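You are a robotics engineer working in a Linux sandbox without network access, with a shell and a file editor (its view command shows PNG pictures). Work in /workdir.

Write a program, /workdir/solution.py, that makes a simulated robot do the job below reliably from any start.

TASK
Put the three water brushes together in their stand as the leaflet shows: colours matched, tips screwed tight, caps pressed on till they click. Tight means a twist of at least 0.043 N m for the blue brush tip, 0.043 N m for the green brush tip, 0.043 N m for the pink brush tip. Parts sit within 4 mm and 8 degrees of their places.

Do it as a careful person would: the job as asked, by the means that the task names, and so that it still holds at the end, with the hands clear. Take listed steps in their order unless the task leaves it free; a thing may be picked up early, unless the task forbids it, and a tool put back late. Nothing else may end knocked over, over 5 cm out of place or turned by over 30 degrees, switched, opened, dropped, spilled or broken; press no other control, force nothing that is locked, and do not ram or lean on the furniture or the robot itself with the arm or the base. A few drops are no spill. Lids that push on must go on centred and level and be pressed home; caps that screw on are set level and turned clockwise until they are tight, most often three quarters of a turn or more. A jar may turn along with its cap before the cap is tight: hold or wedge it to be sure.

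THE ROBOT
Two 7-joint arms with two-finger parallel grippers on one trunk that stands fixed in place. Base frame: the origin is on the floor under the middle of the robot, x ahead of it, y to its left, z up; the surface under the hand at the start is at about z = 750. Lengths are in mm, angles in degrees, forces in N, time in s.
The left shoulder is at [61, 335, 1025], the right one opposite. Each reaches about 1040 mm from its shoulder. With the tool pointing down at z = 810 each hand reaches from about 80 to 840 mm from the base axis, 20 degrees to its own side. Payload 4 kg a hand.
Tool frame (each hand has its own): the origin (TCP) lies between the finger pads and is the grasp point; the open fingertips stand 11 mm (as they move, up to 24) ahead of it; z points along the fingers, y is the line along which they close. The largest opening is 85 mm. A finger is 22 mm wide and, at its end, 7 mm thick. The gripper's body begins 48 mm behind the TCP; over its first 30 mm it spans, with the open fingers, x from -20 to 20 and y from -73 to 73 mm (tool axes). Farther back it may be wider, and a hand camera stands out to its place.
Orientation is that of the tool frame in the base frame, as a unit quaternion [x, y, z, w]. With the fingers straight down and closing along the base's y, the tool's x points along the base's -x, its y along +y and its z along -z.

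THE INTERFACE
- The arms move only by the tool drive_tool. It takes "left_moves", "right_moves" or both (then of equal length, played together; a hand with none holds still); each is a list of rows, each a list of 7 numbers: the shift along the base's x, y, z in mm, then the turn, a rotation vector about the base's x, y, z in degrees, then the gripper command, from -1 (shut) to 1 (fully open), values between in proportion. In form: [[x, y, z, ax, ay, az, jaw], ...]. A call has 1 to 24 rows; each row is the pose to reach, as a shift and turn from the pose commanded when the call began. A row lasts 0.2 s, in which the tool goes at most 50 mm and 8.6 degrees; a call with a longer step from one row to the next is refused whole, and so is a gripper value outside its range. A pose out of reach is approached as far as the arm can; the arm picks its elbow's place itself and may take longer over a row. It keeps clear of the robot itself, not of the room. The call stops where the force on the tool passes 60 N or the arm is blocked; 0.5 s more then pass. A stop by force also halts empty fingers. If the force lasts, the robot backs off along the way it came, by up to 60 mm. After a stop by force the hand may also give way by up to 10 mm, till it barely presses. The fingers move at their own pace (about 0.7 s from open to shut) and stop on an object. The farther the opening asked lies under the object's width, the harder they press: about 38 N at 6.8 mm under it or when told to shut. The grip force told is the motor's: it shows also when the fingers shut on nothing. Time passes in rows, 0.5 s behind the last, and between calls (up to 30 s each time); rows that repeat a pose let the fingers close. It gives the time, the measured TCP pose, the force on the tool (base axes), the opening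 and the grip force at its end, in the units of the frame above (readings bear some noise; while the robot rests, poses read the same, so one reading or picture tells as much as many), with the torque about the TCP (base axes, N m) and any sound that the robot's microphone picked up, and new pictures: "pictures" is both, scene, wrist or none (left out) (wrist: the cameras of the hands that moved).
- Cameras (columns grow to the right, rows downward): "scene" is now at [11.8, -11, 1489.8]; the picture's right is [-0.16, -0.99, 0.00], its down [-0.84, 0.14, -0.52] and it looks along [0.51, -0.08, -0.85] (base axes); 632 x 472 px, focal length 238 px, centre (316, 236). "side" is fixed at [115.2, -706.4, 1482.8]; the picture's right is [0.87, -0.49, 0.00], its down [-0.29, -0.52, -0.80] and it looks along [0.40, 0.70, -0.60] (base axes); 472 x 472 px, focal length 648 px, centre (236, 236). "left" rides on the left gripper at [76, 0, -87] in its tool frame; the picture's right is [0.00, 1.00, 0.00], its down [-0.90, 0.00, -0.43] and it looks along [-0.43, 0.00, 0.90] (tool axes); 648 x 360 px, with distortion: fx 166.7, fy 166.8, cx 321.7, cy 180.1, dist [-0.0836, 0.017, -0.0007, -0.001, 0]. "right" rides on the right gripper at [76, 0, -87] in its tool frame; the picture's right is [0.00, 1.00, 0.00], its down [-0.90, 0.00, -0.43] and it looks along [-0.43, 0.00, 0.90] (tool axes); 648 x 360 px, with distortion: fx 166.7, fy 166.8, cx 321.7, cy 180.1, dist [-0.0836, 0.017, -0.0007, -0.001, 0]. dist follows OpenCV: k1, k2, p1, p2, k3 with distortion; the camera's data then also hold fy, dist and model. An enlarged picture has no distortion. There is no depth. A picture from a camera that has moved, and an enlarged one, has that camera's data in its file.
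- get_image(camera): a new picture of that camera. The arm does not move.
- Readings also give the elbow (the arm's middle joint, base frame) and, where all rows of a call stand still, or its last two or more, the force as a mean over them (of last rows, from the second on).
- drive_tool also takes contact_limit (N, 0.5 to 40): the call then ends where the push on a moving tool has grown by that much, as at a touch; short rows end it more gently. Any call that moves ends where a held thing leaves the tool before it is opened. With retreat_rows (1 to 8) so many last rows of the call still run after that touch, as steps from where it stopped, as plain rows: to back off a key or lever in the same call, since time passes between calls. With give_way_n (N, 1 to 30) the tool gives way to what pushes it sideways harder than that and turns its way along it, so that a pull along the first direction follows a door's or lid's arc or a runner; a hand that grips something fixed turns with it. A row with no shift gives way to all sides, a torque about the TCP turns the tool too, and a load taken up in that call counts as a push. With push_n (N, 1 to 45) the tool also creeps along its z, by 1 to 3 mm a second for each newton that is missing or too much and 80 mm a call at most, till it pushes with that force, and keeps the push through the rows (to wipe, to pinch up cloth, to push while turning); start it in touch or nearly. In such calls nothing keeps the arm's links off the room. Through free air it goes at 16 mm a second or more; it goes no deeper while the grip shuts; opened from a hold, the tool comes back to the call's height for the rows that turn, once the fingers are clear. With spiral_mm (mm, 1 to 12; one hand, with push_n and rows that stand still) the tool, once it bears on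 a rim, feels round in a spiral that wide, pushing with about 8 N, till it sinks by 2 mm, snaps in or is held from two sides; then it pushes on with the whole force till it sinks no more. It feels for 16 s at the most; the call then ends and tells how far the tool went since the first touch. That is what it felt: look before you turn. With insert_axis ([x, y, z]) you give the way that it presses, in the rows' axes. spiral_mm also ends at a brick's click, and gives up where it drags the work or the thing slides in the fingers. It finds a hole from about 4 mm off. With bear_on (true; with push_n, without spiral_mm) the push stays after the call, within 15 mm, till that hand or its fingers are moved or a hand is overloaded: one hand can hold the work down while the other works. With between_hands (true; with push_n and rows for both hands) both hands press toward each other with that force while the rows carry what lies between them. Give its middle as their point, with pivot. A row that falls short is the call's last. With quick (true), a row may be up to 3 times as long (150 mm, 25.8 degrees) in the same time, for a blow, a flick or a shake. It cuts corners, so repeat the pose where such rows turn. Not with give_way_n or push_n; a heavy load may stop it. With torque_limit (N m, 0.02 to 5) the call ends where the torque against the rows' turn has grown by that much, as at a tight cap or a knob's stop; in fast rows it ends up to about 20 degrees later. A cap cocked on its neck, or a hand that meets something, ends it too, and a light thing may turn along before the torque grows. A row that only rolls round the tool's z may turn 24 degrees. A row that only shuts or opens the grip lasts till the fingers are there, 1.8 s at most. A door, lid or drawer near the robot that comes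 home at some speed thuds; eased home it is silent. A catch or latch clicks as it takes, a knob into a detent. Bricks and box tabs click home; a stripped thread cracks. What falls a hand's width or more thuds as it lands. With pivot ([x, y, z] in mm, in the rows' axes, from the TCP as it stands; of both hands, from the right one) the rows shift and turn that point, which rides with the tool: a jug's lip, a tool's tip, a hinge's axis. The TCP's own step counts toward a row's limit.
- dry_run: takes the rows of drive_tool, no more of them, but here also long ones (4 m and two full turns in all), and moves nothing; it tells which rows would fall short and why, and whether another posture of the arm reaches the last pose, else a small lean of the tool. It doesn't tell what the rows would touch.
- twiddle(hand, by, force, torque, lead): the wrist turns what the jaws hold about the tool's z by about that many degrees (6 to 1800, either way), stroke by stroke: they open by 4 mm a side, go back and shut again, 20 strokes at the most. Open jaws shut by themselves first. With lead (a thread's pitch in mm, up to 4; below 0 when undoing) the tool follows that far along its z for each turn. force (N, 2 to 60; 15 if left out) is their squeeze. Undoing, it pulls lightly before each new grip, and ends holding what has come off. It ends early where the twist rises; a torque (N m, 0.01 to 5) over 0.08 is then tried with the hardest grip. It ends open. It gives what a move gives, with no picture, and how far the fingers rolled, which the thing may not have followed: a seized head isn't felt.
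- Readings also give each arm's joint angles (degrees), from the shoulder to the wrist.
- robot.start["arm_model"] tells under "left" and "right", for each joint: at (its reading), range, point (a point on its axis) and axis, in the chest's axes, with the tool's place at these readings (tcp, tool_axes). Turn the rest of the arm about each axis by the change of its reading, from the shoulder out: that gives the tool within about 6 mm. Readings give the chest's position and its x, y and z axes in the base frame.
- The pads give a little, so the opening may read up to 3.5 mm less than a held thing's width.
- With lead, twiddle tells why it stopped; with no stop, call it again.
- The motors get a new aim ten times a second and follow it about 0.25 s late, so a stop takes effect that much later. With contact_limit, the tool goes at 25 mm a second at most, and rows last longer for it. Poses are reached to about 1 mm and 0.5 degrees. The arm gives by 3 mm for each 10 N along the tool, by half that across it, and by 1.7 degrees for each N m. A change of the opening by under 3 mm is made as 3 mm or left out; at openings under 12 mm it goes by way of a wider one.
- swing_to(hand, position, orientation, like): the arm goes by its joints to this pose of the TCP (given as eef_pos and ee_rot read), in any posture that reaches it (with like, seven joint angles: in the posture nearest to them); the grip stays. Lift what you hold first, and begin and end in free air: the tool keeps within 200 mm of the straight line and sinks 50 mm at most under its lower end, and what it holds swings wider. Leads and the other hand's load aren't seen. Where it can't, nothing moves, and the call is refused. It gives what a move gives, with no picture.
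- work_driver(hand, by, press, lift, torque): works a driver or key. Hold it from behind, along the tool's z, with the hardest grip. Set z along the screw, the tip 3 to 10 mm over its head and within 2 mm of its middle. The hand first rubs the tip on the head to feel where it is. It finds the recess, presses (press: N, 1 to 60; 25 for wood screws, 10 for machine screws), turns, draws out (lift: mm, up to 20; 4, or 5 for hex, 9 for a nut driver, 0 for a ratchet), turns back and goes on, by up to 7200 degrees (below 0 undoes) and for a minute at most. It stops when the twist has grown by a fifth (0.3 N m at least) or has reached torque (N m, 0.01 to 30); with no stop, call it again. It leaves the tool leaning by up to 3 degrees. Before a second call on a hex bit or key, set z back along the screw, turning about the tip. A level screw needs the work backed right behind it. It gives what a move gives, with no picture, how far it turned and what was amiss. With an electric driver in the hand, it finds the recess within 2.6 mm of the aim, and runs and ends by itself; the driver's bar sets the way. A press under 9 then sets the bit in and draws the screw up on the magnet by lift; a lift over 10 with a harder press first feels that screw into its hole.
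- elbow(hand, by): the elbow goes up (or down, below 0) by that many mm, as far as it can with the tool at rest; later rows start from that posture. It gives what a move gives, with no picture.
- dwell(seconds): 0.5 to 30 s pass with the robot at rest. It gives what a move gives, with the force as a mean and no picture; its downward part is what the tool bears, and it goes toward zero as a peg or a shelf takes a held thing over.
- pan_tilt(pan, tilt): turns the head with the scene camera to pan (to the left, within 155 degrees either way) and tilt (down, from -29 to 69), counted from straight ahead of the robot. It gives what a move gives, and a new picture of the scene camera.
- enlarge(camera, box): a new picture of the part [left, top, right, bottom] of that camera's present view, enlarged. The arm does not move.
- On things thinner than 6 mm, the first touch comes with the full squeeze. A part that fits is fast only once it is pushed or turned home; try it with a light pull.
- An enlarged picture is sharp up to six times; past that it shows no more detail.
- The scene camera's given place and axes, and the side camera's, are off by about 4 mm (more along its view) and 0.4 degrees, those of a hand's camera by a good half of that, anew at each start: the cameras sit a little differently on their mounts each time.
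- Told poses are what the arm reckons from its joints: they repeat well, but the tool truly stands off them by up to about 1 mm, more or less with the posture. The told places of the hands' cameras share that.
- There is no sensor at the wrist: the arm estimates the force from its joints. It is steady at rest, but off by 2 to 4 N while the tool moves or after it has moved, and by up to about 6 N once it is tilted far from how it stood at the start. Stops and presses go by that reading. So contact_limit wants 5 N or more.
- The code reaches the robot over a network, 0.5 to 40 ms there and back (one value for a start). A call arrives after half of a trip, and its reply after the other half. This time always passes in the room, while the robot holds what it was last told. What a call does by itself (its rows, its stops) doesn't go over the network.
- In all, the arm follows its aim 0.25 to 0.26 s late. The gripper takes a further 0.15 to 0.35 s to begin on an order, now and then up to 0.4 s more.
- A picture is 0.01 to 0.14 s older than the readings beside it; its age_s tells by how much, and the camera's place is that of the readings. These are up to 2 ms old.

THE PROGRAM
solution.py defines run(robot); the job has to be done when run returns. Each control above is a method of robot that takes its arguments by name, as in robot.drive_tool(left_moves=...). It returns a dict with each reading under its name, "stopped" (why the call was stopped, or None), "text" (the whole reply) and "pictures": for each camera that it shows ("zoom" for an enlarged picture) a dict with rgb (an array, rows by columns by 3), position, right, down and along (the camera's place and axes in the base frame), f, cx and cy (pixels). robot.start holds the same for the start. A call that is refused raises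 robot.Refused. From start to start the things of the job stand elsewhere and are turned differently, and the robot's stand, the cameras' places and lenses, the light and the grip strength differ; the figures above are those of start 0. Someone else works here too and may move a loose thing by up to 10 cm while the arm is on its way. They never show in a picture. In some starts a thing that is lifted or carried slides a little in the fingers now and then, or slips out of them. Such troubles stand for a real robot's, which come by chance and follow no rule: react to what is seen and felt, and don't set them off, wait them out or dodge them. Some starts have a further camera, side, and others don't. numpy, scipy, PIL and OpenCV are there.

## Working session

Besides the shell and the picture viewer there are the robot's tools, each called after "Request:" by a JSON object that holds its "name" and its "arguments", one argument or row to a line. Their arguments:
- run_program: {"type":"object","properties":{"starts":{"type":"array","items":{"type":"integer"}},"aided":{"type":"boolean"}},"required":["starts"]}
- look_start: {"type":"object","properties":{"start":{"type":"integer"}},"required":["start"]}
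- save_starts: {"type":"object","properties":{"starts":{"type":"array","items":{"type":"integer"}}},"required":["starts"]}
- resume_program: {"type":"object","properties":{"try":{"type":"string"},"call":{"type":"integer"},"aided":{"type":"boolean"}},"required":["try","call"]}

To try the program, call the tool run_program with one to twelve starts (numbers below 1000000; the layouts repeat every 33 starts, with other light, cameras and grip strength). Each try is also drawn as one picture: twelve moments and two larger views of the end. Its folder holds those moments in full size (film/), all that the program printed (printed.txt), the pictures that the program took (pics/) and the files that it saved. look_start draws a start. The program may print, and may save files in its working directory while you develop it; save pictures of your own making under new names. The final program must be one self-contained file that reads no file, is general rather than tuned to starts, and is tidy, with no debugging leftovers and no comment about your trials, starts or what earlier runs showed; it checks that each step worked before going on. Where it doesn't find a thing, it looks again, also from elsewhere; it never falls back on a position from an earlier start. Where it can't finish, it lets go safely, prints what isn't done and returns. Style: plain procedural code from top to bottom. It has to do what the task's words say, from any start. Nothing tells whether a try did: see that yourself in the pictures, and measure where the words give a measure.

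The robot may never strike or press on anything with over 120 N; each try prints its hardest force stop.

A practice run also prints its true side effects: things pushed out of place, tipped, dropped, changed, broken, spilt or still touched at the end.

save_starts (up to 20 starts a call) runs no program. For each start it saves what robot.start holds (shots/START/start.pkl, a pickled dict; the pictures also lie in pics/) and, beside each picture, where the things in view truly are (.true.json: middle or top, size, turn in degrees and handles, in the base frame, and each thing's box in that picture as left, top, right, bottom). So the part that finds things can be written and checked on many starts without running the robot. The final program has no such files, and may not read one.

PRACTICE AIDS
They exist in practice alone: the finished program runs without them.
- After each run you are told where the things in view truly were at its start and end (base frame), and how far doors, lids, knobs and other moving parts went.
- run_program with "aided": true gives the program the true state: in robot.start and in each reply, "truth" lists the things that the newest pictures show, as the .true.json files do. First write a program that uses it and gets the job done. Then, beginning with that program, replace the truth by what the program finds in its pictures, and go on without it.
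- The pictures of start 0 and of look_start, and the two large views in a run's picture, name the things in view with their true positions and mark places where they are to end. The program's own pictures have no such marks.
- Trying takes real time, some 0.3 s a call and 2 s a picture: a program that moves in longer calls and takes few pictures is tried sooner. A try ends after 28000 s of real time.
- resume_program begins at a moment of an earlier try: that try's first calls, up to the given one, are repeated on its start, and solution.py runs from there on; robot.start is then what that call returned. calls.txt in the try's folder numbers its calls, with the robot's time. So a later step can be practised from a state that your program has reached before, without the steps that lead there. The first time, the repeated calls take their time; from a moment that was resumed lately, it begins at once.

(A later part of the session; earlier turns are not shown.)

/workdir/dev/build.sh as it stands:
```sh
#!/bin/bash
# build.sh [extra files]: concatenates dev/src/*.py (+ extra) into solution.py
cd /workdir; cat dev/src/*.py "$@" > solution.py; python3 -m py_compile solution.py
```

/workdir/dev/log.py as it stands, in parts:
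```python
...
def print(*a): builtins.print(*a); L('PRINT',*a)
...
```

Request:
{"name": "run_program", "arguments": {
  "starts": [76,80,81,83,84,85,99,102],
  "aided": true
}}

```text
start 76: the program ran to its end; ended at 946 s after 479 calls; force stops 0; side effects: none; picture: runs/038_start76/film.png
truly, at the start (base frame, mm): water brush stand middle [545.0, 180.0, 780.0], turned -99.0 degrees; blue brush barrel middle [395.0, 145.0, 770.0], turned 91.0 degrees; green brush barrel middle [445.0, 145.0, 770.0], turned 91.0 degrees; pink brush barrel middle [345.0, 145.0, 770.0], turned 91.0 degrees; blue brush tip middle [340.0, 383.0, 769.0], turned -13.0 degrees; water brush cap middle [513.0, -139.0, 759.0], turned -97.0 degrees; green brush tip middle [459.0, 304.0, 767.0], turned 160.0 degrees; water brush cap middle [574.0, -23.0, 771.0], turned 52.0 degrees; pink brush tip middle [586.0, 361.0, 767.0], turned 139.0 degrees; water brush cap middle [310.0, 149.0, 771.0], turned 45.0 degrees; water brush drawing board middle [565.0, 150.0, 762.0], turned -90.0 degrees; leaflet middle [722.0, 150.0, 895.0], turned -90.0 degrees
truly, at the end (base frame, mm): water brush stand middle [544.0, 180.0, 780.0], turned -100.0 degrees; blue brush barrel middle [555.0, 244.0, 818.0], turned -103.0 degrees; green brush barrel middle [544.0, 181.0, 818.0], turned -101.0 degrees; pink brush barrel middle [532.0, 116.0, 818.0], turned 79.0 degrees; blue brush tip middle [555.0, 244.0, 879.0], turned 109.0 degrees; water brush cap middle [532.0, 116.0, 884.0], turned -88.0 degrees; green brush tip middle [544.0, 181.0, 881.0], turned -55.0 degrees; water brush cap middle [544.0, 181.0, 884.0], turned 80.0 degrees; pink brush tip middle [532.0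, 116.0, 883.0], turned -40.0 degrees; water brush cap middle [555.0, 244.0, 884.0], turned -9.0 degrees
All three brushes are together.
robot time 946, cpu 54, calls 479

start 80: the program ran to its end; ended at 974 s after 469 calls; force stops 0; side effects: none; picture: runs/038_start80/film.png
truly, at the start (base frame, mm): water brush stand middle [420.0, 50.0, 780.0], turned -90.0 degrees; blue brush barrel middle [295.0, 46.0, 770.0], turned 89.0 degrees; green brush barrel middle [345.0, 46.0, 770.0], turned 89.0 degrees; pink brush barrel middle [245.0, 46.0, 770.0], turned 89.0 degrees; blue brush tip middle [212.0, 106.0, 769.0], turned 51.0 degrees; water brush cap middle [227.0, -161.0, 771.0], turned -18.0 degrees; green brush tip middle [293.0, -56.0, 767.0], turned -160.0 degrees; water brush cap middle [455.0, -91.0, 771.0], turned 55.0 degrees; pink brush tip middle [343.0, -29.0, 767.0], turned 104.0 degrees; water brush cap middle [482.0, 11.0, 771.0], turned -16.0 degrees; leaflet middle [622.0, 50.0, 895.0], turned -90.0 degrees; water brush drawing board middle [465.0, 50.0, 762.0], turned -90.0 degrees
truly, at the end (base frame, mm): water brush stand middle [420.0, 50.0, 780.0], turned -90.0 degrees; blue brush barrel middle [420.0, 115.0, 818.0], turned -92.0 degrees; green brush barrel middle [420.0, 50.0, 818.0], turned -1.0 degrees; pink brush barrel middle [420.0, -15.0, 818.0], turned -2.0 degrees; blue brush tip middle [420.0, 115.0, 879.0], turned 148.0 degrees; water brush cap middle [420.0, -15.0, 884.0], turned 156.0 degrees; green brush tip middle [420.0, 50.0, 881.0], turned 133.0 degrees; water brush cap middle [420.0, 115.0, 884.0], turned 55.0 degrees; pink brush tip middle [420.0, -15.0, 883.0], turned -31.0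 degrees; water brush cap middle [420.0, 50.0, 884.0], turned 91.0 degrees
All three brushes are together.
robot time 974, cpu 54, calls 468

start 81: the program ran to its end; ended at 972 s after 470 calls; force stops 0; side effects: none; picture: runs/038_start81/film.png
truly, at the start (base frame, mm): water brush stand middle [614.0, -7.0, 780.0], turned 93.0 degrees; blue brush barrel middle [445.0, -4.0, 770.0], turned 92.0 degrees; green brush barrel middle [495.0, -4.0, 770.0], turned 92.0 degrees; pink brush barrel middle [395.0, -4.0, 770.0], turned 92.0 degrees; blue brush tip middle [367.0, 209.0, 769.0], turned -75.0 degrees; water brush cap middle [376.0, -264.0, 759.0], turned 38.0 degrees; green brush tip middle [572.0, 259.0, 756.0], turned 104.0 degrees; water brush cap middle [668.0, -244.0, 759.0], turned -91.0 degrees; pink brush tip middle [574.0, 139.0, 767.0], turned -92.0 degrees; water brush cap middle [588.0, -225.0, 771.0], turned -54.0 degrees; water brush drawing board middle [615.0, 0.0, 762.0], turned -90.0 degrees; leaflet middle [772.0, 0.0, 895.0], turned -90.0 degrees
truly, at the end (base frame, mm): water brush stand middle [614.0, -7.0, 780.0], turned 93.0 degrees; blue brush barrel middle [617.0, -72.0, 818.0], turned 91.0 degrees; green brush barrel middle [614.0, -7.0, 818.0], turned -88.0 degrees; pink brush barrel middle [611.0, 58.0, 818.0], turned -88.0 degrees; blue brush tip middle [617.0, -72.0, 879.0], turned -89.0 degrees; water brush cap middle [611.0, 58.0, 884.0], turned -27.0 degrees; green brush tip middle [614.0, -7.0, 881.0], turned 76.0 degrees; water brush cap middle [617.0, -72.0, 884.0], turned -144.0 degrees; pink brush tip middle [611.0, 58.0, 883.0], turned 69.0 degrees; water brush cap middle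 [614.0, -7.0, 884.0], turned 166.0 degrees
The cap of the blue brush: the fingers have no room at the cap.
All three brushes are together.
robot time 972, cpu 51, calls 470

start 83: the program ran to its end; ended at 911 s after 438 calls; force stops 0; side effects: none; picture: runs/038_start83/film.png
truly, at the start (base frame, mm): water brush stand middle [470.0, 50.0, 780.0], turned -90.0 degrees; blue brush barrel middle [345.0, 46.0, 770.0], turned 89.0 degrees; green brush barrel middle [395.0, 46.0, 770.0], turned 89.0 degrees; pink brush barrel middle [295.0, 46.0, 770.0], turned 89.0 degrees; blue brush tip middle [298.0, 278.0, 769.0], turned -151.0 degrees; water brush cap middle [342.0, 182.0, 771.0], turned -55.0 degrees; green brush tip middle [294.0, 150.0, 767.0], turned 115.0 degrees; water brush cap middle [487.0, -160.0, 771.0], turned -32.0 degrees; pink brush tip middle [507.0, 246.0, 767.0], turned 179.0 degrees; water brush cap middle [521.0, -206.0, 759.0], turned -84.0 degrees; leaflet middle [672.0, 50.0, 895.0], turned -90.0 degrees; water brush drawing board middle [515.0, 50.0, 762.0], turned -90.0 degrees
truly, at the end (base frame, mm): water brush stand middle [470.0, 50.0, 780.0], turned -90.0 degrees; blue brush barrel middle [470.0, 115.0, 818.0], turned -93.0 degrees; green brush barrel middle [470.0, 50.0, 818.0], turned -92.0 degrees; pink brush barrel middle [470.0, -15.0, 818.0], turned 86.0 degrees; blue brush tip middle [470.0, 115.0, 879.0], turned 130.0 degrees; water brush cap middle [470.0, 50.0, 884.0], turned -152.0 degrees; green brush tip middle [470.0, 50.0, 881.0], turned 149.0 degrees; water brush cap middle [470.0, 115.0, 884.0], turned -153.0 degrees; pink brush tip middle [470.0, -15.0, 883.0],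 turned 56.0 degrees; water brush cap middle [470.0, -15.0, 884.0], turned -54.0 degrees
All three brushes are together.
robot time 910, cpu 46, calls 438

start 84: the program ran to its end; ended at 950 s after 500 calls; force stops 0; side effects: none; picture: runs/038_start84/film.png
truly, at the start (base frame, mm): water brush stand middle [520.0, 50.0, 780.0], turned -90.0 degrees; blue brush barrel middle [395.0, 46.0, 770.0], turned 89.0 degrees; green brush barrel middle [445.0, 46.0, 770.0], turned 89.0 degrees; pink brush barrel middle [345.0, 46.0, 770.0], turned 89.0 degrees; blue brush tip middle [431.0, 292.0, 761.0], turned 127.0 degrees; water brush cap middle [452.0, -116.0, 771.0], turned 57.0 degrees; green brush tip middle [596.0, 212.0, 767.0], turned -31.0 degrees; water brush cap middle [583.0, 47.0, 771.0], turned 143.0 degrees; pink brush tip middle [461.0, 204.0, 767.0], turned -157.0 degrees; water brush cap middle [547.0, -135.0, 771.0], turned -108.0 degrees; water brush drawing board middle [565.0, 50.0, 762.0], turned -90.0 degrees; leaflet middle [722.0, 50.0, 895.0], turned -90.0 degrees
truly, at the end (base frame, mm): water brush stand middle [518.0, 51.0, 780.0], turned -91.0 degrees; blue brush barrel middle [520.0, 116.0, 818.0], turned -94.0 degrees; green brush barrel middle [518.0, 51.0, 818.0], turned -93.0 degrees; pink brush barrel middle [517.0, -14.0, 818.0], turned 88.0 degrees; blue brush tip middle [520.0, 116.0, 879.0], turned 95.0 degrees; water brush cap middle [520.0, 116.0, 884.0], turned 58.0 degrees; green brush tip middle [518.0, 51.0, 881.0], turned 41.0 degrees; water brush cap middle [518.0, 51.0, 884.0], turned 101.0 degrees; pink brush tip middle [517.0, -14.0, 883.0], turned 73.0 degrees; water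 brush cap middle [517.0, -14.0, 884.0], turned -166.0 degrees
All three brushes are together.
robot time 950, cpu 52, calls 500

start 85: the program ran to its end; ended at 882 s after 455 calls; force stops 0; side effects: none; picture: runs/038_start85/film.png
truly, at the start (base frame, mm): water brush stand middle [476.0, -66.0, 780.0], turned 172.0 degrees; blue brush barrel middle [445.0, 46.0, 770.0], turned 84.0 degrees; green brush barrel middle [495.0, 46.0, 770.0], turned 84.0 degrees; pink brush barrel middle [395.0, 46.0, 770.0], turned 84.0 degrees; blue brush tip middle [534.0, 326.0, 756.0], turned -70.0 degrees; water brush cap middle [440.0, -219.0, 759.0], turned 91.0 degrees; green brush tip middle [495.0, 208.0, 767.0], turned 160.0 degrees; water brush cap middle [466.0, -160.0, 771.0], turned -150.0 degrees; pink brush tip middle [537.0, 261.0, 767.0], turned -9.0 degrees; water brush cap middle [639.0, -209.0, 759.0], turned 68.0 degrees; water brush drawing board middle [615.0, 50.0, 762.0], turned -90.0 degrees; leaflet middle [772.0, 50.0, 895.0], turned -90.0 degrees
truly, at the end (base frame, mm): water brush stand middle [476.0, -65.0, 780.0], turned 172.0 degrees; blue brush barrel middle [540.0, -74.0, 818.0], turned -101.0 degrees; green brush barrel middle [476.0, -65.0, 818.0], turned -100.0 degrees; pink brush barrel middle [412.0, -55.0, 818.0], turned -101.0 degrees; blue brush tip middle [540.0, -74.0, 879.0], turned 61.0 degrees; water brush cap middle [540.0, -74.0, 884.0], turned 122.0 degrees; green brush tip middle [476.0, -65.0, 881.0], turned 50.0 degrees; water brush cap middle [476.0, -65.0, 884.0], turned -177.0 degrees; pink brush tip middle [412.0, -55.0, 883.0], turned 81.0 degrees; water brush cap middle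 [412.0, -55.0, 884.0], turned -151.0 degrees
All three brushes are together.
robot time 882, cpu 46, calls 455

start 99: the program ran to its end; ended at 932 s after 468 calls; force stops 0; side effects: none; picture: runs/038_start99/film.png
truly, at the start (base frame, mm): water brush stand middle [520.0, 0.0, 780.0], turned -90.0 degrees; blue brush barrel middle [395.0, -4.0, 770.0], turned 89.0 degrees; green brush barrel middle [445.0, -4.0, 770.0], turned 89.0 degrees; pink brush barrel middle [345.0, -4.0, 770.0], turned 89.0 degrees; blue brush tip middle [574.0, 183.0, 769.0], turned 48.0 degrees; water brush cap middle [516.0, -232.0, 771.0], turned -147.0 degrees; green brush tip middle [431.0, 80.0, 767.0], turned -176.0 degrees; water brush cap middle [567.0, -182.0, 771.0], turned 13.0 degrees; pink brush tip middle [576.0, 3.0, 767.0], turned -56.0 degrees; water brush cap middle [390.0, -152.0, 771.0], turned 24.0 degrees; water brush drawing board middle [565.0, 0.0, 762.0], turned -90.0 degrees; leaflet middle [722.0, 0.0, 895.0], turned -90.0 degrees
truly, at the end (base frame, mm): water brush stand middle [520.0, 0.0, 780.0], turned -90.0 degrees; blue brush barrel middle [520.0, 65.0, 818.0], turned -91.0 degrees; green brush barrel middle [520.0, 0.0, 818.0], turned 88.0 degrees; pink brush barrel middle [520.0, -65.0, 818.0], turned 90.0 degrees; blue brush tip middle [520.0, 65.0, 879.0], turned 68.0 degrees; water brush cap middle [520.0, -65.0, 884.0], turned -126.0 degrees; green brush tip middle [520.0, 0.0, 881.0], turned -78.0 degrees; water brush cap middle [520.0, 0.0, 884.0], turned -158.0 degrees; pink brush tip middle [520.0, -65.0, 883.0], turned -76.0 degrees; water brush cap middle [520.0, 65.0, 884.0], turned -179.0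 degrees
All three brushes are together.
robot time 932, cpu 49, calls 468

start 102: the program ran to its end; ended at 972 s after 510 calls; force stops 0; side effects: none; picture: runs/038_start102/film.png
truly, at the start (base frame, mm): water brush stand middle [450.0, 167.0, 780.0], turned 95.0 degrees; blue brush barrel middle [295.0, 145.0, 770.0], turned 91.0 degrees; green brush barrel middle [345.0, 145.0, 770.0], turned 91.0 degrees; pink brush barrel middle [245.0, 145.0, 770.0], turned 91.0 degrees; blue brush tip middle [449.0, 320.0, 769.0], turned 34.0 degrees; water brush cap middle [454.0, -26.0, 771.0], turned 98.0 degrees; green brush tip middle [373.0, 182.0, 767.0], turned -67.0 degrees; water brush cap middle [251.0, -29.0, 771.0], turned -20.0 degrees; pink brush tip middle [248.0, 256.0, 767.0], turned 134.0 degrees; water brush cap middle [547.0, -124.0, 759.0], turned -36.0 degrees; leaflet middle [622.0, 150.0, 895.0], turned -90.0 degrees; water brush drawing board middle [465.0, 150.0, 762.0], turned -90.0 degrees
truly, at the end (base frame, mm): water brush stand middle [450.0, 167.0, 780.0], turned 95.0 degrees; blue brush barrel middle [455.0, 103.0, 818.0], turned 2.0 degrees; green brush barrel middle [450.0, 167.0, 818.0], turned -88.0 degrees; pink brush barrel middle [444.0, 232.0, 818.0], turned -88.0 degrees; blue brush tip middle [456.0, 103.0, 879.0], turned -120.0 degrees; water brush cap middle [450.0, 167.0, 884.0], turned 81.0 degrees; green brush tip middle [450.0, 167.0, 881.0], turned 73.0 degrees; water brush cap middle [456.0, 103.0, 884.0], turned -161.0 degrees; pink brush tip middle [444.0, 232.0, 883.0], turned -134.0 degrees; water brush cap middle [444.0, 232.0, 884.0], turned -96.0 degrees
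The tip of the pink brush: the right arm was stopped on its way: stopped (right hand): the held thing left the tool; the commanded pose is now the measured one.
All three brushes are together.
robot time 972, cpu 69, calls 510
```

```bash
cd /workdir && dev/build.sh && rm -rf /tmp/src_039 && cp -r dev/src /tmp/src_039 && grep -n "truth\|pickle\|open(" solution.py; grep -c "" solution.py; grep -n "print(" solution.py; python3 -m pyflakes solution.py 2>&1 | head
```

```text
2221
2136:        print("%s: %s." % (what, setback))
2221:    print("Not done: %s." % ", ".join(left) if left else "All three brushes are together.")
python3.13: No module named pyflakes
```

Request:
{"name": "run_program", "arguments": {
  "starts": [20,21,22,23,24,25,26,27,28,29,30,31]
}}

```text
start 20: the program ran to its end; ended at 903 s after 431 calls; force stops 0; side effects: none; picture: runs/039_start20/film.png
truly, at the start (base frame, mm): water brush stand middle [470.0, 150.0, 780.0], turned -90.0 degrees; blue brush barrel middle [345.0, 145.0, 770.0], turned 89.0 degrees; green brush barrel middle [395.0, 145.0, 770.0], turned 89.0 degrees; pink brush barrel middle [295.0, 145.0, 770.0], turned 89.0 degrees; blue brush tip middle [525.0, 362.0, 769.0], turned -60.0 degrees; water brush cap middle [321.0, -13.0, 771.0], turned -54.0 degrees; green brush tip middle [278.0, 227.0, 767.0], turned -73.0 degrees; water brush cap middle [450.0, -73.0, 771.0], turned -167.0 degrees; pink brush tip middle [329.0, 231.0, 767.0], turned -133.0 degrees; water brush cap middle [282.0, 52.0, 771.0], turned -158.0 degrees; leaflet middle [672.0, 150.0, 895.0], turned -90.0 degrees; water brush drawing board middle [515.0, 150.0, 762.0], turned -90.0 degrees
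truly, at the end (base frame, mm): water brush stand middle [470.0, 150.0, 780.0], turned -90.0 degrees; blue brush barrel middle [470.0, 215.0, 818.0], turned -92.0 degrees; green brush barrel middle [470.0, 150.0, 818.0], turned -90.0 degrees; pink brush barrel middle [470.0, 85.0, 818.0], turned -3.0 degrees; blue brush tip middle [470.0, 215.0, 879.0], turned 78.0 degrees; water brush cap middle [470.0, 215.0, 884.0], turned -31.0 degrees; green brush tip middle [470.0, 150.0, 881.0], turned 106.0 degrees; water brush cap middle [470.0, 85.0, 884.0], turned -150.0 degrees; pink brush tip middle [470.0, 85.0, 883.0], turned 73.0 degrees; water brush cap middle [470.0, 150.0, 884.0], turned -179.0 degrees
All three brushes are together.

start 21: the program ran to its end; ended at 947 s after 487 calls; force stops 0; side effects: none; picture: runs/039_start21/film.png
truly, at the start (base frame, mm): water brush stand middle [420.0, 200.0, 780.0], turned -90.0 degrees; blue brush barrel middle [295.0, 196.0, 770.0], turned 89.0 degrees; green brush barrel middle [345.0, 196.0, 770.0], turned 89.0 degrees; pink brush barrel middle [245.0, 196.0, 770.0], turned 89.0 degrees; blue brush tip middle [302.0, 327.0, 769.0], turned -13.0 degrees; water brush cap middle [304.0, 96.0, 771.0], turned -157.0 degrees; green brush tip middle [259.0, 71.0, 767.0], turned -78.0 degrees; water brush cap middle [473.0, 25.0, 771.0], turned 105.0 degrees; pink brush tip middle [235.0, 304.0, 767.0], turned -138.0 degrees; water brush cap middle [331.0, 24.0, 771.0], turned -96.0 degrees; leaflet middle [622.0, 200.0, 895.0], turned -90.0 degrees; water brush drawing board middle [465.0, 200.0, 762.0], turned -90.0 degrees
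truly, at the end (base frame, mm): water brush stand middle [420.0, 200.0, 780.0], turned -90.0 degrees; blue brush barrel middle [420.0, 265.0, 818.0], turned -92.0 degrees; green brush barrel middle [420.0, 200.0, 818.0], turned -92.0 degrees; pink brush barrel middle [420.0, 135.0, 818.0], turned 88.0 degrees; blue brush tip middle [420.0, 265.0, 879.0], turned 60.0 degrees; water brush cap middle [420.0, 200.0, 884.0], turned 122.0 degrees; green brush tip middle [420.0, 200.0, 881.0], turned -109.0 degrees; water brush cap middle [420.0, 265.0, 884.0], turned -13.0 degrees; pink brush tip middle [420.0, 135.0, 883.0], turned 100.0 degrees; water brush cap middle [420.0, 135.0, 884.0], turned -135.0 degrees
The tip of the pink brush: the right hand did not get where it should: stopped in row 3 (right hand): the held thing left the tool; the commanded pose is now the measured one.
All three brushes are together.

start 22: the program ran to its end; ended at 1082 s after 561 calls; force stops 0; side effects: none; picture: runs/039_start22/film.png
truly, at the start (base frame, mm): water brush stand middle [425.0, 30.0, 780.0], turned 81.0 degrees; blue brush barrel middle [295.0, 46.0, 770.0], turned 90.0 degrees; green brush barrel middle [345.0, 46.0, 770.0], turned 90.0 degrees; pink brush barrel middle [245.0, 46.0, 770.0], turned 90.0 degrees; blue brush tip middle [286.0, 189.0, 769.0], turned -52.0 degrees; water brush cap middle [242.0, -146.0, 771.0], turned 28.0 degrees; green brush tip middle [458.0, 171.0, 767.0], turned -134.0 degrees; water brush cap middle [331.0, -220.0, 759.0], turned 47.0 degrees; pink brush tip middle [255.0, 239.0, 767.0], turned 156.0 degrees; water brush cap middle [265.0, 133.0, 771.0], turned 73.0 degrees; leaflet middle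 [622.0, 50.0, 895.0], turned -90.0 degrees; water brush drawing board middle [465.0, 50.0, 762.0], turned -90.0 degrees
truly, at the end (base frame, mm): water brush stand middle [426.0, 30.0, 780.0], turned 81.0 degrees; blue brush barrel middle [416.0, -35.0, 818.0], turned -9.0 degrees; green brush barrel middle [426.0, 30.0, 818.0], turned -99.0 degrees; pink brush barrel middle [436.0, 94.0, 818.0], turned -99.0 degrees; blue brush tip middle [416.0, -35.0, 879.0], turned -55.0 degrees; water brush cap middle [416.0, -35.0, 884.0], turned -130.0 degrees; green brush tip middle [426.0, 30.0, 881.0], turned 156.0 degrees; water brush cap middle [436.0, 94.0, 884.0], turned 84.0 degrees; pink brush tip middle [436.0, 94.0, 883.0], turned 38.0 degrees; water brush cap middle [426.0, 30.0, 884.0], turned 71.0 degrees
The cap of the blue brush: the cap does not go into its place.
All three brushes are together.

start 23: the program ran to its end; ended at 881 s after 447 calls; force stops 0; side effects: none; picture: runs/039_start23/film.png
truly, at the start (base frame, mm): water brush stand middle [532.0, 137.0, 780.0], turned 96.0 degrees; blue brush barrel middle [395.0, 146.0, 770.0], turned 90.0 degrees; green brush barrel middle [445.0, 146.0, 770.0], turned 90.0 degrees; pink brush barrel middle [345.0, 146.0, 770.0], turned 90.0 degrees; blue brush tip middle [431.0, 276.0, 769.0], turned -153.0 degrees; water brush cap middle [550.0, -13.0, 771.0], turned -61.0 degrees; green brush tip middle [556.0, 430.0, 755.0], turned -168.0 degrees; water brush cap middle [477.0, -23.0, 771.0], turned -132.0 degrees; pink brush tip middle [369.0, 463.0, 755.0], turned -6.0 degrees; water brush cap middle [569.0, -56.0, 771.0], turned 171.0 degrees; water brush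 drawing board middle [565.0, 150.0, 762.0], turned -90.0 degrees; leaflet middle [722.0, 150.0, 895.0], turned -90.0 degrees
truly, at the end (base frame, mm): water brush stand middle [532.0, 137.0, 780.0], turned 96.0 degrees; blue brush barrel middle [539.0, 72.0, 818.0], turned 95.0 degrees; green brush barrel middle [532.0, 137.0, 818.0], turned -87.0 degrees; pink brush barrel middle [525.0, 202.0, 818.0], turned -86.0 degrees; blue brush tip middle [539.0, 72.0, 879.0], turned -86.0 degrees; water brush cap middle [532.0, 137.0, 884.0], turned 3.0 degrees; green brush tip middle [532.0, 137.0, 881.0], turned 109.0 degrees; water brush cap middle [539.0, 72.0, 884.0], turned -159.0 degrees; pink brush tip middle [525.0, 202.0, 883.0], turned 63.0 degrees; water brush cap middle [525.0, 202.0, 884.0], turned -11.0 degrees
All three brushes are together.

start 24: the program ran to its end; ended at 998 s after 508 calls; force stops 0; side effects: none; picture: runs/039_start24/film.png
truly, at the start (base frame, mm): water brush stand middle [535.0, 181.0, 780.0], turned -104.0 degrees; blue brush barrel middle [395.0, 146.0, 770.0], turned 90.0 degrees; green brush barrel middle [445.0, 146.0, 770.0], turned 90.0 degrees; pink brush barrel middle [345.0, 146.0, 770.0], turned 90.0 degrees; blue brush tip middle [534.0, 405.0, 756.0], turned -137.0 degrees; water brush cap middle [385.0, -81.0, 771.0], turned 136.0 degrees; green brush tip middle [332.0, 234.0, 767.0], turned 38.0 degrees; water brush cap middle [335.0, -42.0, 771.0], turned -93.0 degrees; pink brush tip middle [441.0, 303.0, 767.0], turned 130.0 degrees; water brush cap middle [568.0, -75.0, 771.0], turned 25.0 degrees; water brush drawing board middle [565.0, 150.0, 762.0], turned -90.0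 degrees; leaflet middle [722.0, 150.0, 895.0], turned -90.0 degrees
truly, at the end (base frame, mm): water brush stand middle [535.0, 181.0, 780.0], turned -104.0 degrees; blue brush barrel middle [551.0, 244.0, 818.0], turned -106.0 degrees; green brush barrel middle [535.0, 181.0, 818.0], turned -105.0 degrees; pink brush barrel middle [519.0, 118.0, 818.0], turned 74.0 degrees; blue brush tip middle [551.0, 244.0, 879.0], turned -46.0 degrees; water brush cap middle [519.0, 118.0, 884.0], turned 172.0 degrees; green brush tip middle [535.0, 181.0, 881.0], turned 58.0 degrees; water brush cap middle [551.0, 244.0, 884.0], turned 1.0 degrees; pink brush tip middle [519.0, 118.0, 883.0], turned -59.0 degrees; water brush cap middle [535.0, 181.0, 884.0], turned 166.0 degrees
The tip of the blue brush: the fingers have no room at the blue tip.
The cap of the pink brush: the right arm was stopped on its way: stopped (right hand): the held thing left the tool; the commanded pose is now the measured one.
The cap of the pink brush: the right arm was stopped on its way: stopped (right hand): the held thing left the tool; the commanded pose is now the measured one.
All three brushes are together.

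start 25: the program ran to its end; ended at 988 s after 494 calls; force stops 0; side effects: none; picture: runs/039_start25/film.png
truly, at the start (base frame, mm): water brush stand middle [464.0, 98.0, 780.0], turned 96.0 degrees; blue brush barrel middle [295.0, 45.0, 770.0], turned 92.0 degrees; green brush barrel middle [345.0, 45.0, 770.0], turned 92.0 degrees; pink brush barrel middle [245.0, 45.0, 770.0], turned 92.0 degrees; blue brush tip middle [405.0, 294.0, 760.0], turned 136.0 degrees; water brush cap middle [495.0, -120.0, 771.0], turned -178.0 degrees; green brush tip middle [225.0, 170.0, 767.0], turned 6.0 degrees; water brush cap middle [209.0, -161.0, 771.0], turned -162.0 degrees; pink brush tip middle [486.0, -34.0, 767.0], turned 93.0 degrees; water brush cap middle [215.0, 101.0, 771.0], turned 119.0 degrees; leaflet middle [622.0, 50.0, 895.0], turned -90.0 degrees; water brush drawing board middle [465.0, 50.0, 762.0], turned -90.0 degrees
truly, at the end (base frame, mm): water brush stand middle [465.0, 98.0, 780.0], turned 96.0 degrees; blue brush barrel middle [471.0, 33.0, 818.0], turned 95.0 degrees; green brush barrel middle [465.0, 98.0, 818.0], turned -85.0 degrees; pink brush barrel middle [458.0, 163.0, 818.0], turned -86.0 degrees; blue brush tip middle [471.0, 33.0, 879.0], turned 97.0 degrees; water brush cap middle [465.0, 98.0, 884.0], turned 111.0 degrees; green brush tip middle [465.0, 98.0, 881.0], turned -175.0 degrees; water brush cap middle [458.0, 163.0, 884.0], turned -174.0 degrees; pink brush tip middle [458.0, 163.0, 883.0], turned 62.0 degrees; water brush cap middle [471.0, 33.0, 884.0], turned 143.0 degrees
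All three brushes are together.

start 26: the program ran to its end; ended at 1098 s after 561 calls; force stops 0; side effects: none; picture: runs/039_start26/film.png
truly, at the start (base frame, mm): water brush stand middle [446.0, -6.0, 780.0], turned -87.0 degrees; blue brush barrel middle [295.0, 46.0, 770.0], turned 91.0 degrees; green brush barrel middle [345.0, 46.0, 770.0], turned 91.0 degrees; pink brush barrel middle [245.0, 46.0, 770.0], turned 91.0 degrees; blue brush tip middle [327.0, 216.0, 769.0], turned -167.0 degrees; water brush cap middle [249.0, -130.0, 771.0], turned -70.0 degrees; green brush tip middle [217.0, -3.0, 768.0], turned -77.0 degrees; water brush cap middle [339.0, -70.0, 771.0], turned 119.0 degrees; pink brush tip middle [192.0, 266.0, 755.0], turned 139.0 degrees; water brush cap middle [243.0, -82.0, 771.0], turned 139.0 degrees; leaflet middle [622.0, 50.0, 895.0], turned -90.0 degrees; water brush drawing board middle [465.0, 50.0, 762.0], turned -90.0 degrees
truly, at the end (base frame, mm): water brush stand middle [446.0, -6.0, 780.0], turned -87.0 degrees; blue brush barrel middle [443.0, 59.0, 818.0], turned -90.0 degrees; green brush barrel middle [446.0, -6.0, 818.0], turned -89.0 degrees; pink brush barrel middle [449.0, -71.0, 818.0], turned 91.0 degrees; blue brush tip middle [443.0, 59.0, 879.0], turned 59.0 degrees; water brush cap middle [449.0, -71.0, 884.0], turned -148.0 degrees; green brush tip middle [446.0, -6.0, 881.0], turned -135.0 degrees; water brush cap middle [446.0, -6.0, 884.0], turned 106.0 degrees; pink brush tip middle [449.0, -71.0, 883.0], turned -121.0 degrees; water brush cap middle [443.0, 59.0, 884.0], turned 60.0 degrees
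The barrel of the blue brush: the blue barrel has moved.
The barrel of the blue brush: the blue barrel is not where it was seen.
The tip of the pink brush: the fingers missed the pink tip.
The tip of the pink brush: the fingers missed the pink tip.
All three brushes are together.

start 27: the program ran to its end; ended at 970 s after 528 calls; force stops 0; side effects: none; picture: runs/039_start27/film.png
truly, at the start (base frame, mm): water brush stand middle [420.0, 50.0, 780.0], turned -90.0 degrees; blue brush barrel middle [295.0, 46.0, 770.0], turned 89.0 degrees; green brush barrel middle [345.0, 46.0, 770.0], turned 89.0 degrees; pink brush barrel middle [245.0, 46.0, 770.0], turned 89.0 degrees; blue brush tip middle [330.0, 154.0, 769.0], turned 163.0 degrees; water brush cap middle [259.0, 174.0, 771.0], turned 128.0 degrees; green brush tip middle [193.0, 125.0, 755.0], turned 121.0 degrees; water brush cap middle [500.0, -28.0, 771.0], turned 142.0 degrees; pink brush tip middle [497.0, 41.0, 768.0], turned 119.0 degrees; water brush cap middle [216.0, -96.0, 771.0], turned -43.0 degrees; leaflet middle [622.0, 50.0, 895.0], turned -90.0 degrees; water brush drawing board middle [465.0, 50.0, 762.0], turned -90.0 degrees
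truly, at the end (base frame, mm): water brush stand middle [420.0, 50.0, 780.0], turned -90.0 degrees; blue brush barrel middle [420.0, 115.0, 818.0], turned -92.0 degrees; green brush barrel middle [420.0, 50.0, 818.0], turned 89.0 degrees; pink brush barrel middle [420.0, -15.0, 818.0], turned -2.0 degrees; blue brush tip middle [420.0, 115.0, 879.0], turned -31.0 degrees; water brush cap middle [420.0, 115.0, 884.0], turned -30.0 degrees; green brush tip middle [420.0, 50.0, 881.0], turned -43.0 degrees; water brush cap middle [420.0, 50.0, 884.0], turned 101.0 degrees; pink brush tip middle [420.0, -15.0, 883.0], turned -78.0 degrees; water brush cap middle [420.0, -15.0, 884.0], turned -151.0 degrees
All three brushes are together.

start 28: the program ran to its end; ended at 1051 s after 530 calls; force stops 0; side effects: none; picture: runs/039_start28/film.png
truly, at the start (base frame, mm): water brush stand middle [420.0, 150.0, 780.0], turned -90.0 degrees; blue brush barrel middle [295.0, 145.0, 770.0], turned 89.0 degrees; green brush barrel middle [345.0, 145.0, 770.0], turned 89.0 degrees; pink brush barrel middle [245.0, 145.0, 770.0], turned 89.0 degrees; blue brush tip middle [484.0, 83.0, 769.0], turned 161.0 degrees; water brush cap middle [461.0, -76.0, 771.0], turned 96.0 degrees; green brush tip middle [354.0, 50.0, 767.0], turned 147.0 degrees; water brush cap middle [498.0, -32.0, 771.0], turned -35.0 degrees; pink brush tip middle [312.0, 349.0, 767.0], turned 119.0 degrees; water brush cap middle [479.0, 141.0, 771.0], turned -173.0 degrees; leaflet middle [622.0, 150.0, 895.0], turned -90.0 degrees; water brush drawing board middle [465.0, 150.0, 762.0], turned -90.0 degrees
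truly, at the end (base frame, mm): water brush stand middle [419.0, 150.0, 780.0], turned -91.0 degrees; blue brush barrel middle [420.0, 215.0, 818.0], turned -91.0 degrees; green brush barrel middle [419.0, 150.0, 818.0], turned -2.0 degrees; pink brush barrel middle [419.0, 85.0, 818.0], turned 87.0 degrees; blue brush tip middle [420.0, 215.0, 879.0], turned -77.0 degrees; water brush cap middle [420.0, 215.0, 884.0], turned 89.0 degrees; green brush tip middle [419.0, 150.0, 881.0], turned -65.0 degrees; water brush cap middle [419.0, 150.0, 884.0], turned -11.0 degrees; pink brush tip middle [419.0, 85.0, 883.0], turned 12.0 degrees; water brush cap middle [419.0, 85.0, 884.0], turned 179.0 degrees
The barrel of the green brush: no free way for the left arm.
All three brushes are together.

start 29: the program ran to its end; ended at 933 s after 471 calls; force stops 0; side effects: none; picture: runs/039_start29/film.png
truly, at the start (base frame, mm): water brush stand middle [470.0, 50.0, 780.0], turned -90.0 degrees; blue brush barrel middle [345.0, 45.0, 770.0], turned 89.0 degrees; green brush barrel middle [395.0, 45.0, 770.0], turned 89.0 degrees; pink brush barrel middle [295.0, 45.0, 770.0], turned 89.0 degrees; blue brush tip middle [326.0, 147.0, 769.0], turned -20.0 degrees; water brush cap middle [355.0, -177.0, 771.0], turned -106.0 degrees; green brush tip middle [265.0, -5.0, 769.0], turned -44.0 degrees; water brush cap middle [470.0, -107.0, 771.0], turned -93.0 degrees; pink brush tip middle [461.0, 218.0, 768.0], turned -163.0 degrees; water brush cap middle [257.0, 48.0, 771.0], turned 137.0 degrees; leaflet middle [672.0, 50.0, 895.0], turned -90.0 degrees; water brush drawing board middle [515.0, 50.0, 762.0], turned -90.0 degrees
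truly, at the end (base frame, mm): water brush stand middle [470.0, 50.0, 780.0], turned -90.0 degrees; blue brush barrel middle [470.0, 115.0, 818.0], turned -93.0 degrees; green brush barrel middle [470.0, 50.0, 818.0], turned -92.0 degrees; pink brush barrel middle [470.0, -15.0, 818.0], turned 87.0 degrees; blue brush tip middle [470.0, 115.0, 879.0], turned -107.0 degrees; water brush cap middle [470.0, 115.0, 884.0], turned -18.0 degrees; green brush tip middle [470.0, 50.0, 881.0], turned 179.0 degrees; water brush cap middle [470.0, -15.0, 884.0], turned -151.0 degrees; pink brush tip middle [470.0, -15.0, 883.0], turned -63.0 degrees; water brush cap middle [470.0, 50.0, 884.0], turned -1.0 degrees
Clearing the way: the cap is not where it was seen.
All three brushes are together.

start 30: the program ran to its end; ended at 859 s after 437 calls; force stops 0; side effects: none; picture: runs/039_start30/film.png
truly, at the start (base frame, mm): water brush stand middle [570.0, 100.0, 780.0], turned -90.0 degrees; blue brush barrel middle [445.0, 96.0, 770.0], turned 89.0 degrees; green brush barrel middle [495.0, 96.0, 770.0], turned 89.0 degrees; pink brush barrel middle [395.0, 96.0, 770.0], turned 89.0 degrees; blue brush tip middle [583.0, 258.0, 769.0], turned 8.0 degrees; water brush cap middle [573.0, -34.0, 771.0], turned -40.0 degrees; green brush tip middle [357.0, 23.0, 767.0], turned 147.0 degrees; water brush cap middle [610.0, -110.0, 771.0], turned 13.0 degrees; pink brush tip middle [513.0, 229.0, 767.0], turned -68.0 degrees; water brush cap middle [468.0, -137.0, 769.0], turned 155.0 degrees; water brush drawing board middle [615.0, 100.0, 762.0], turned -90.0 degrees; leaflet middle [772.0, 100.0, 895.0], turned -90.0 degrees
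truly, at the end (base frame, mm): water brush stand middle [570.0, 100.0, 780.0], turned -90.0 degrees; blue brush barrel middle [570.0, 166.0, 818.0], turned -90.0 degrees; green brush barrel middle [570.0, 101.0, 818.0], turned -92.0 degrees; pink brush barrel middle [570.0, 35.0, 818.0], turned 89.0 degrees; blue brush tip middle [570.0, 166.0, 879.0], turned 59.0 degrees; water brush cap middle [570.0, 101.0, 884.0], turned 2.0 degrees; green brush tip middle [570.0, 101.0, 881.0], turned -153.0 degrees; water brush cap middle [570.0, 166.0, 884.0], turned 74.0 degrees; pink brush tip middle [570.0, 35.0, 883.0], turned -118.0 degrees; water brush cap middle [570.0, 35.0, 884.0], turned -147.0 degrees
All three brushes are together.

start 31: the program ran to its end; ended at 1061 s after 543 calls; force stops 0; side effects: none; picture: runs/039_start31/film.png
truly, at the start (base frame, mm): water brush stand middle [420.0, 200.0, 780.0], turned -90.0 degrees; blue brush barrel middle [295.0, 196.0, 770.0], turned 89.0 degrees; green brush barrel middle [345.0, 196.0, 770.0], turned 89.0 degrees; pink brush barrel middle [245.0, 196.0, 770.0], turned 89.0 degrees; blue brush tip middle [282.0, 88.0, 769.0], turned -133.0 degrees; water brush cap middle [492.0, 141.0, 771.0], turned -149.0 degrees; green brush tip middle [268.0, 431.0, 769.0], turned 166.0 degrees; water brush cap middle [496.0, 202.0, 771.0], turned 124.0 degrees; pink brush tip middle [331.0, 312.0, 767.0], turned -39.0 degrees; water brush cap middle [488.0, 102.0, 771.0], turned 43.0 degrees; water brush drawing board middle [465.0, 200.0, 762.0], turned -90.0 degrees; leaflet middle [622.0, 200.0, 895.0], turned -90.0 degrees
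truly, at the end (base frame, mm): water brush stand middle [418.0, 200.0, 780.0], turned -90.0 degrees; blue brush barrel middle [419.0, 265.0, 818.0], turned -92.0 degrees; green brush barrel middle [418.0, 200.0, 818.0], turned 0.0 degrees; pink brush barrel middle [418.0, 135.0, 818.0], turned 88.0 degrees; blue brush tip middle [419.0, 265.0, 879.0], turned 74.0 degrees; water brush cap middle [419.0, 265.0, 884.0], turned -46.0 degrees; green brush tip middle [418.0, 200.0, 881.0], turned 73.0 degrees; water brush cap middle [418.0, 200.0, 884.0], turned 119.0 degrees; pink brush tip middle [418.0, 135.0, 883.0], turned 74.0 degrees; water brush cap middle [418.0, 135.0, 884.0], turned -165.0 degrees
The barrel of the green brush: the green barrel does not go into its place.
All three brushes are together.
```

```bash
cd /workdir; ls runs/039_start20 runs/039_start20/film; ls runs/039_start20/pics | wc -l; head -c 1200 runs/039_start20/calls.txt; grep -n twiddle runs/039_start20/calls.txt | cut -c1-300; python3 -c "
from PIL import Image
print(Image.open('runs/039_start20/film.png').size)"
```

```text
runs/039_start20:
calls.txt
film
film.png
pics
printed.txt
solution.py

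runs/039_start20/film:
00_0s.png
01_17s.png
02_50s.png
03_81s.png
04_110s.png
05_150s.png
06_191s.png
07_237s.png
08_376s.png
09_561s.png
10_740s.png
11_903s.png
332
1 0.1 s enlarge
2 0.2 s enlarge
3 2.6 s swing_to
4 2.6 s enlarge
5 2.6 s enlarge
6 7.0 s swing_to
7 8.5 s swing_to
8 9.6 s pan_tilt
9 11.3 s pan_tilt
10 11.3 s enlarge
11 11.4 s enlarge
12 11.4 s enlarge
13 11.5 s enlarge
14 11.5 s enlarge
15 11.6 s enlarge
16 11.6 s enlarge
17 11.7 s enlarge
18 11.8 s enlarge
19 15.1 s swing_to
20 16.9 s swing_to
21 16.9 s enlarge
22 17.0 s enlarge
23 17.1 s enlarge
24 17.1 s enlarge
25 31.3 s swing_to
26 31.3 s enlarge
27 31.4 s enlarge
28 34.0 s drive_tool
29 37.8 s swing_to
30 40.5 s swing_to
31 44.7 s swing_to
32 44.8 s enlarge
33 44.8 s enlarge
34 46.2 s drive_tool
35 48.2 s drive_tool
36 49.9 s drive_tool
37 51.1 s drive_tool
38 52.2 s drive_tool
39 54.1 s drive_tool
40 56.3 s swing_to
41 58.8 s swing_to
42 62.5 s swing_to
43 63.6 s drive_tool
44 63.7 s enlarge
45 63.7 s enlarge
46 63.8 s enlarge
47 65.1 s drive_tool
48 66.4 s drive_tool
49 66.5 s enlarge
50 66.5 s enlarge
51 67.7 s drive_tool
52 71.2 s drive_tool
53 71.2 s enlarge
54 71.2 s enlarge
55 72.7 s drive_tool
56 74.2 s drive_tool
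57 74.3 s enlarge
58 74.3 s enlarge
59 76.5 s swing_to
60 78.3 s swing_to
61 80.9 s swing_to
62 81.0 s enlarge
63 81.0 s enlarge
64 83.2 s drive_tool
65 176:176 312.0 s twiddle
177:177 337.2 s twiddle
178:178 349.3 s twiddle
224:224 466.4 s twiddle
225:225 504.4 s twiddle
226:226 515.9 s twiddle
270:270 629.4 s twiddle
271:271 666.9 s twiddle
272:272 678.6 s twiddle
(1280, 1000)
```

View /workdir/runs/039_start31/film.png

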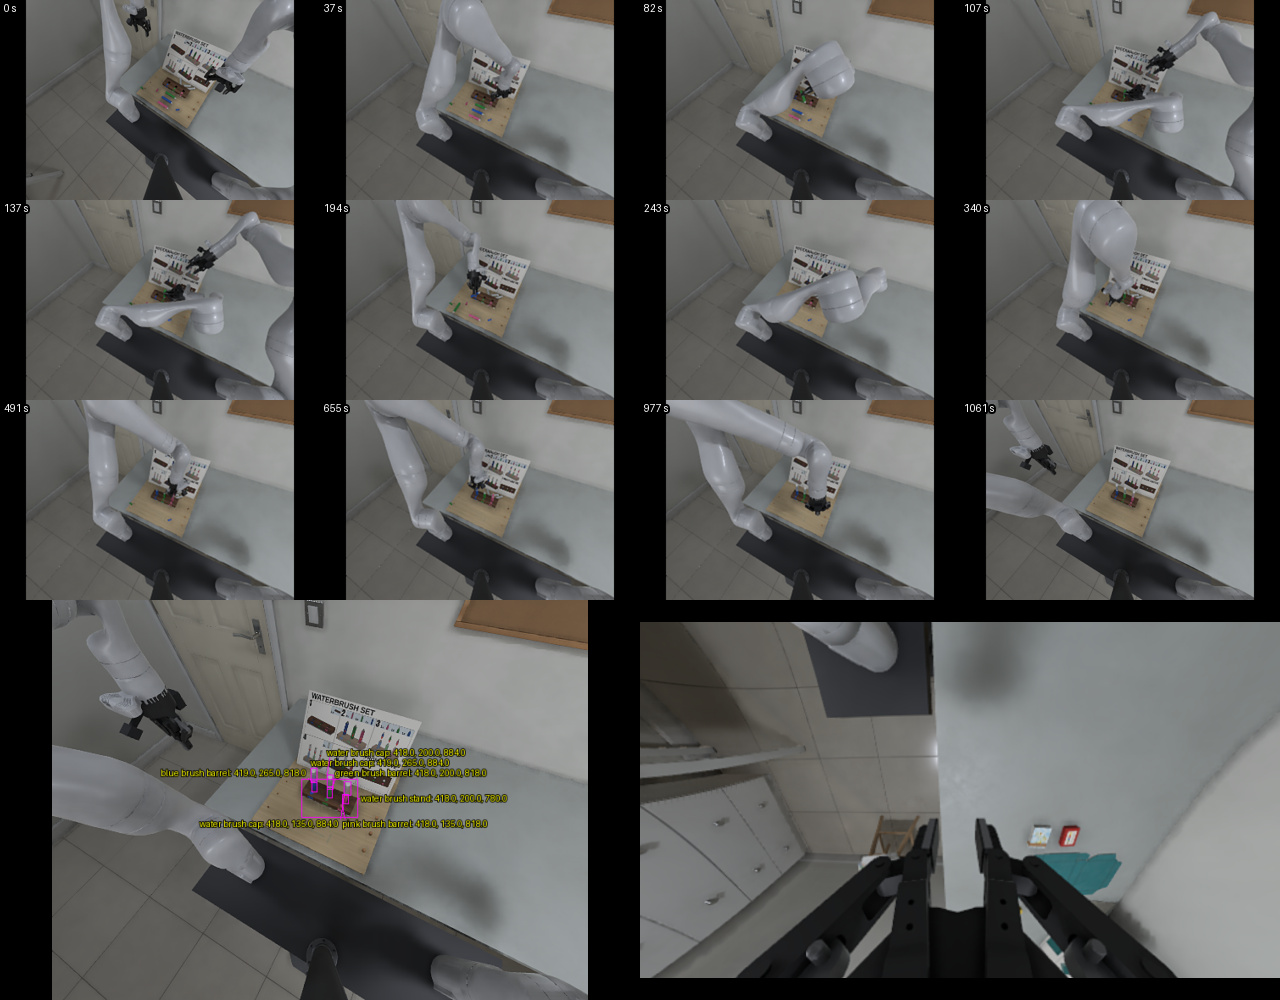

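```bash
cd /workdir && ls runs/039_start20/pics | tail -6; cat > dev/ends.py <<'EOF'
import sys,glob,cv2,numpy as np
ims=[]
for d in sorted(glob.glob('runs/%s_start*'%sys.argv[1])):
    f=sorted(glob.glob(d+'/pics/*.png'))[-int(sys.argv[2]) if len(sys.argv)>2 else -1]
    im=cv2.resize(cv2.imread(f),(400,300),interpolation=cv2.INTER_AREA); cv2.putText(im,d[9:],(3,16),0,.6,(0,255,255),2); ims.append(im)
while len(ims)%4: ims.append(0*ims[0])
cv2.imwrite('dev/o.png',np.vstack([np.hstack(ims[i:i+4]) for i in range(0,len(ims),4)]))
EOF
python3 dev/ends.py 039; for d in runs/039_*; do echo $d $(grep -c twiddle $d/calls.txt); done
```

```text
464_zoom.json
464_zoom.png
470_zoom.json
470_zoom.png
471_zoom.json
471_zoom.png
runs/039_start20 9
runs/039_start21 9
runs/039_start22 9
runs/039_start23 9
runs/039_start24 9
runs/039_start25 9
runs/039_start26 9
runs/039_start27 9
runs/039_start28 9
runs/039_start29 9
runs/039_start30 9
runs/039_start31 9
```

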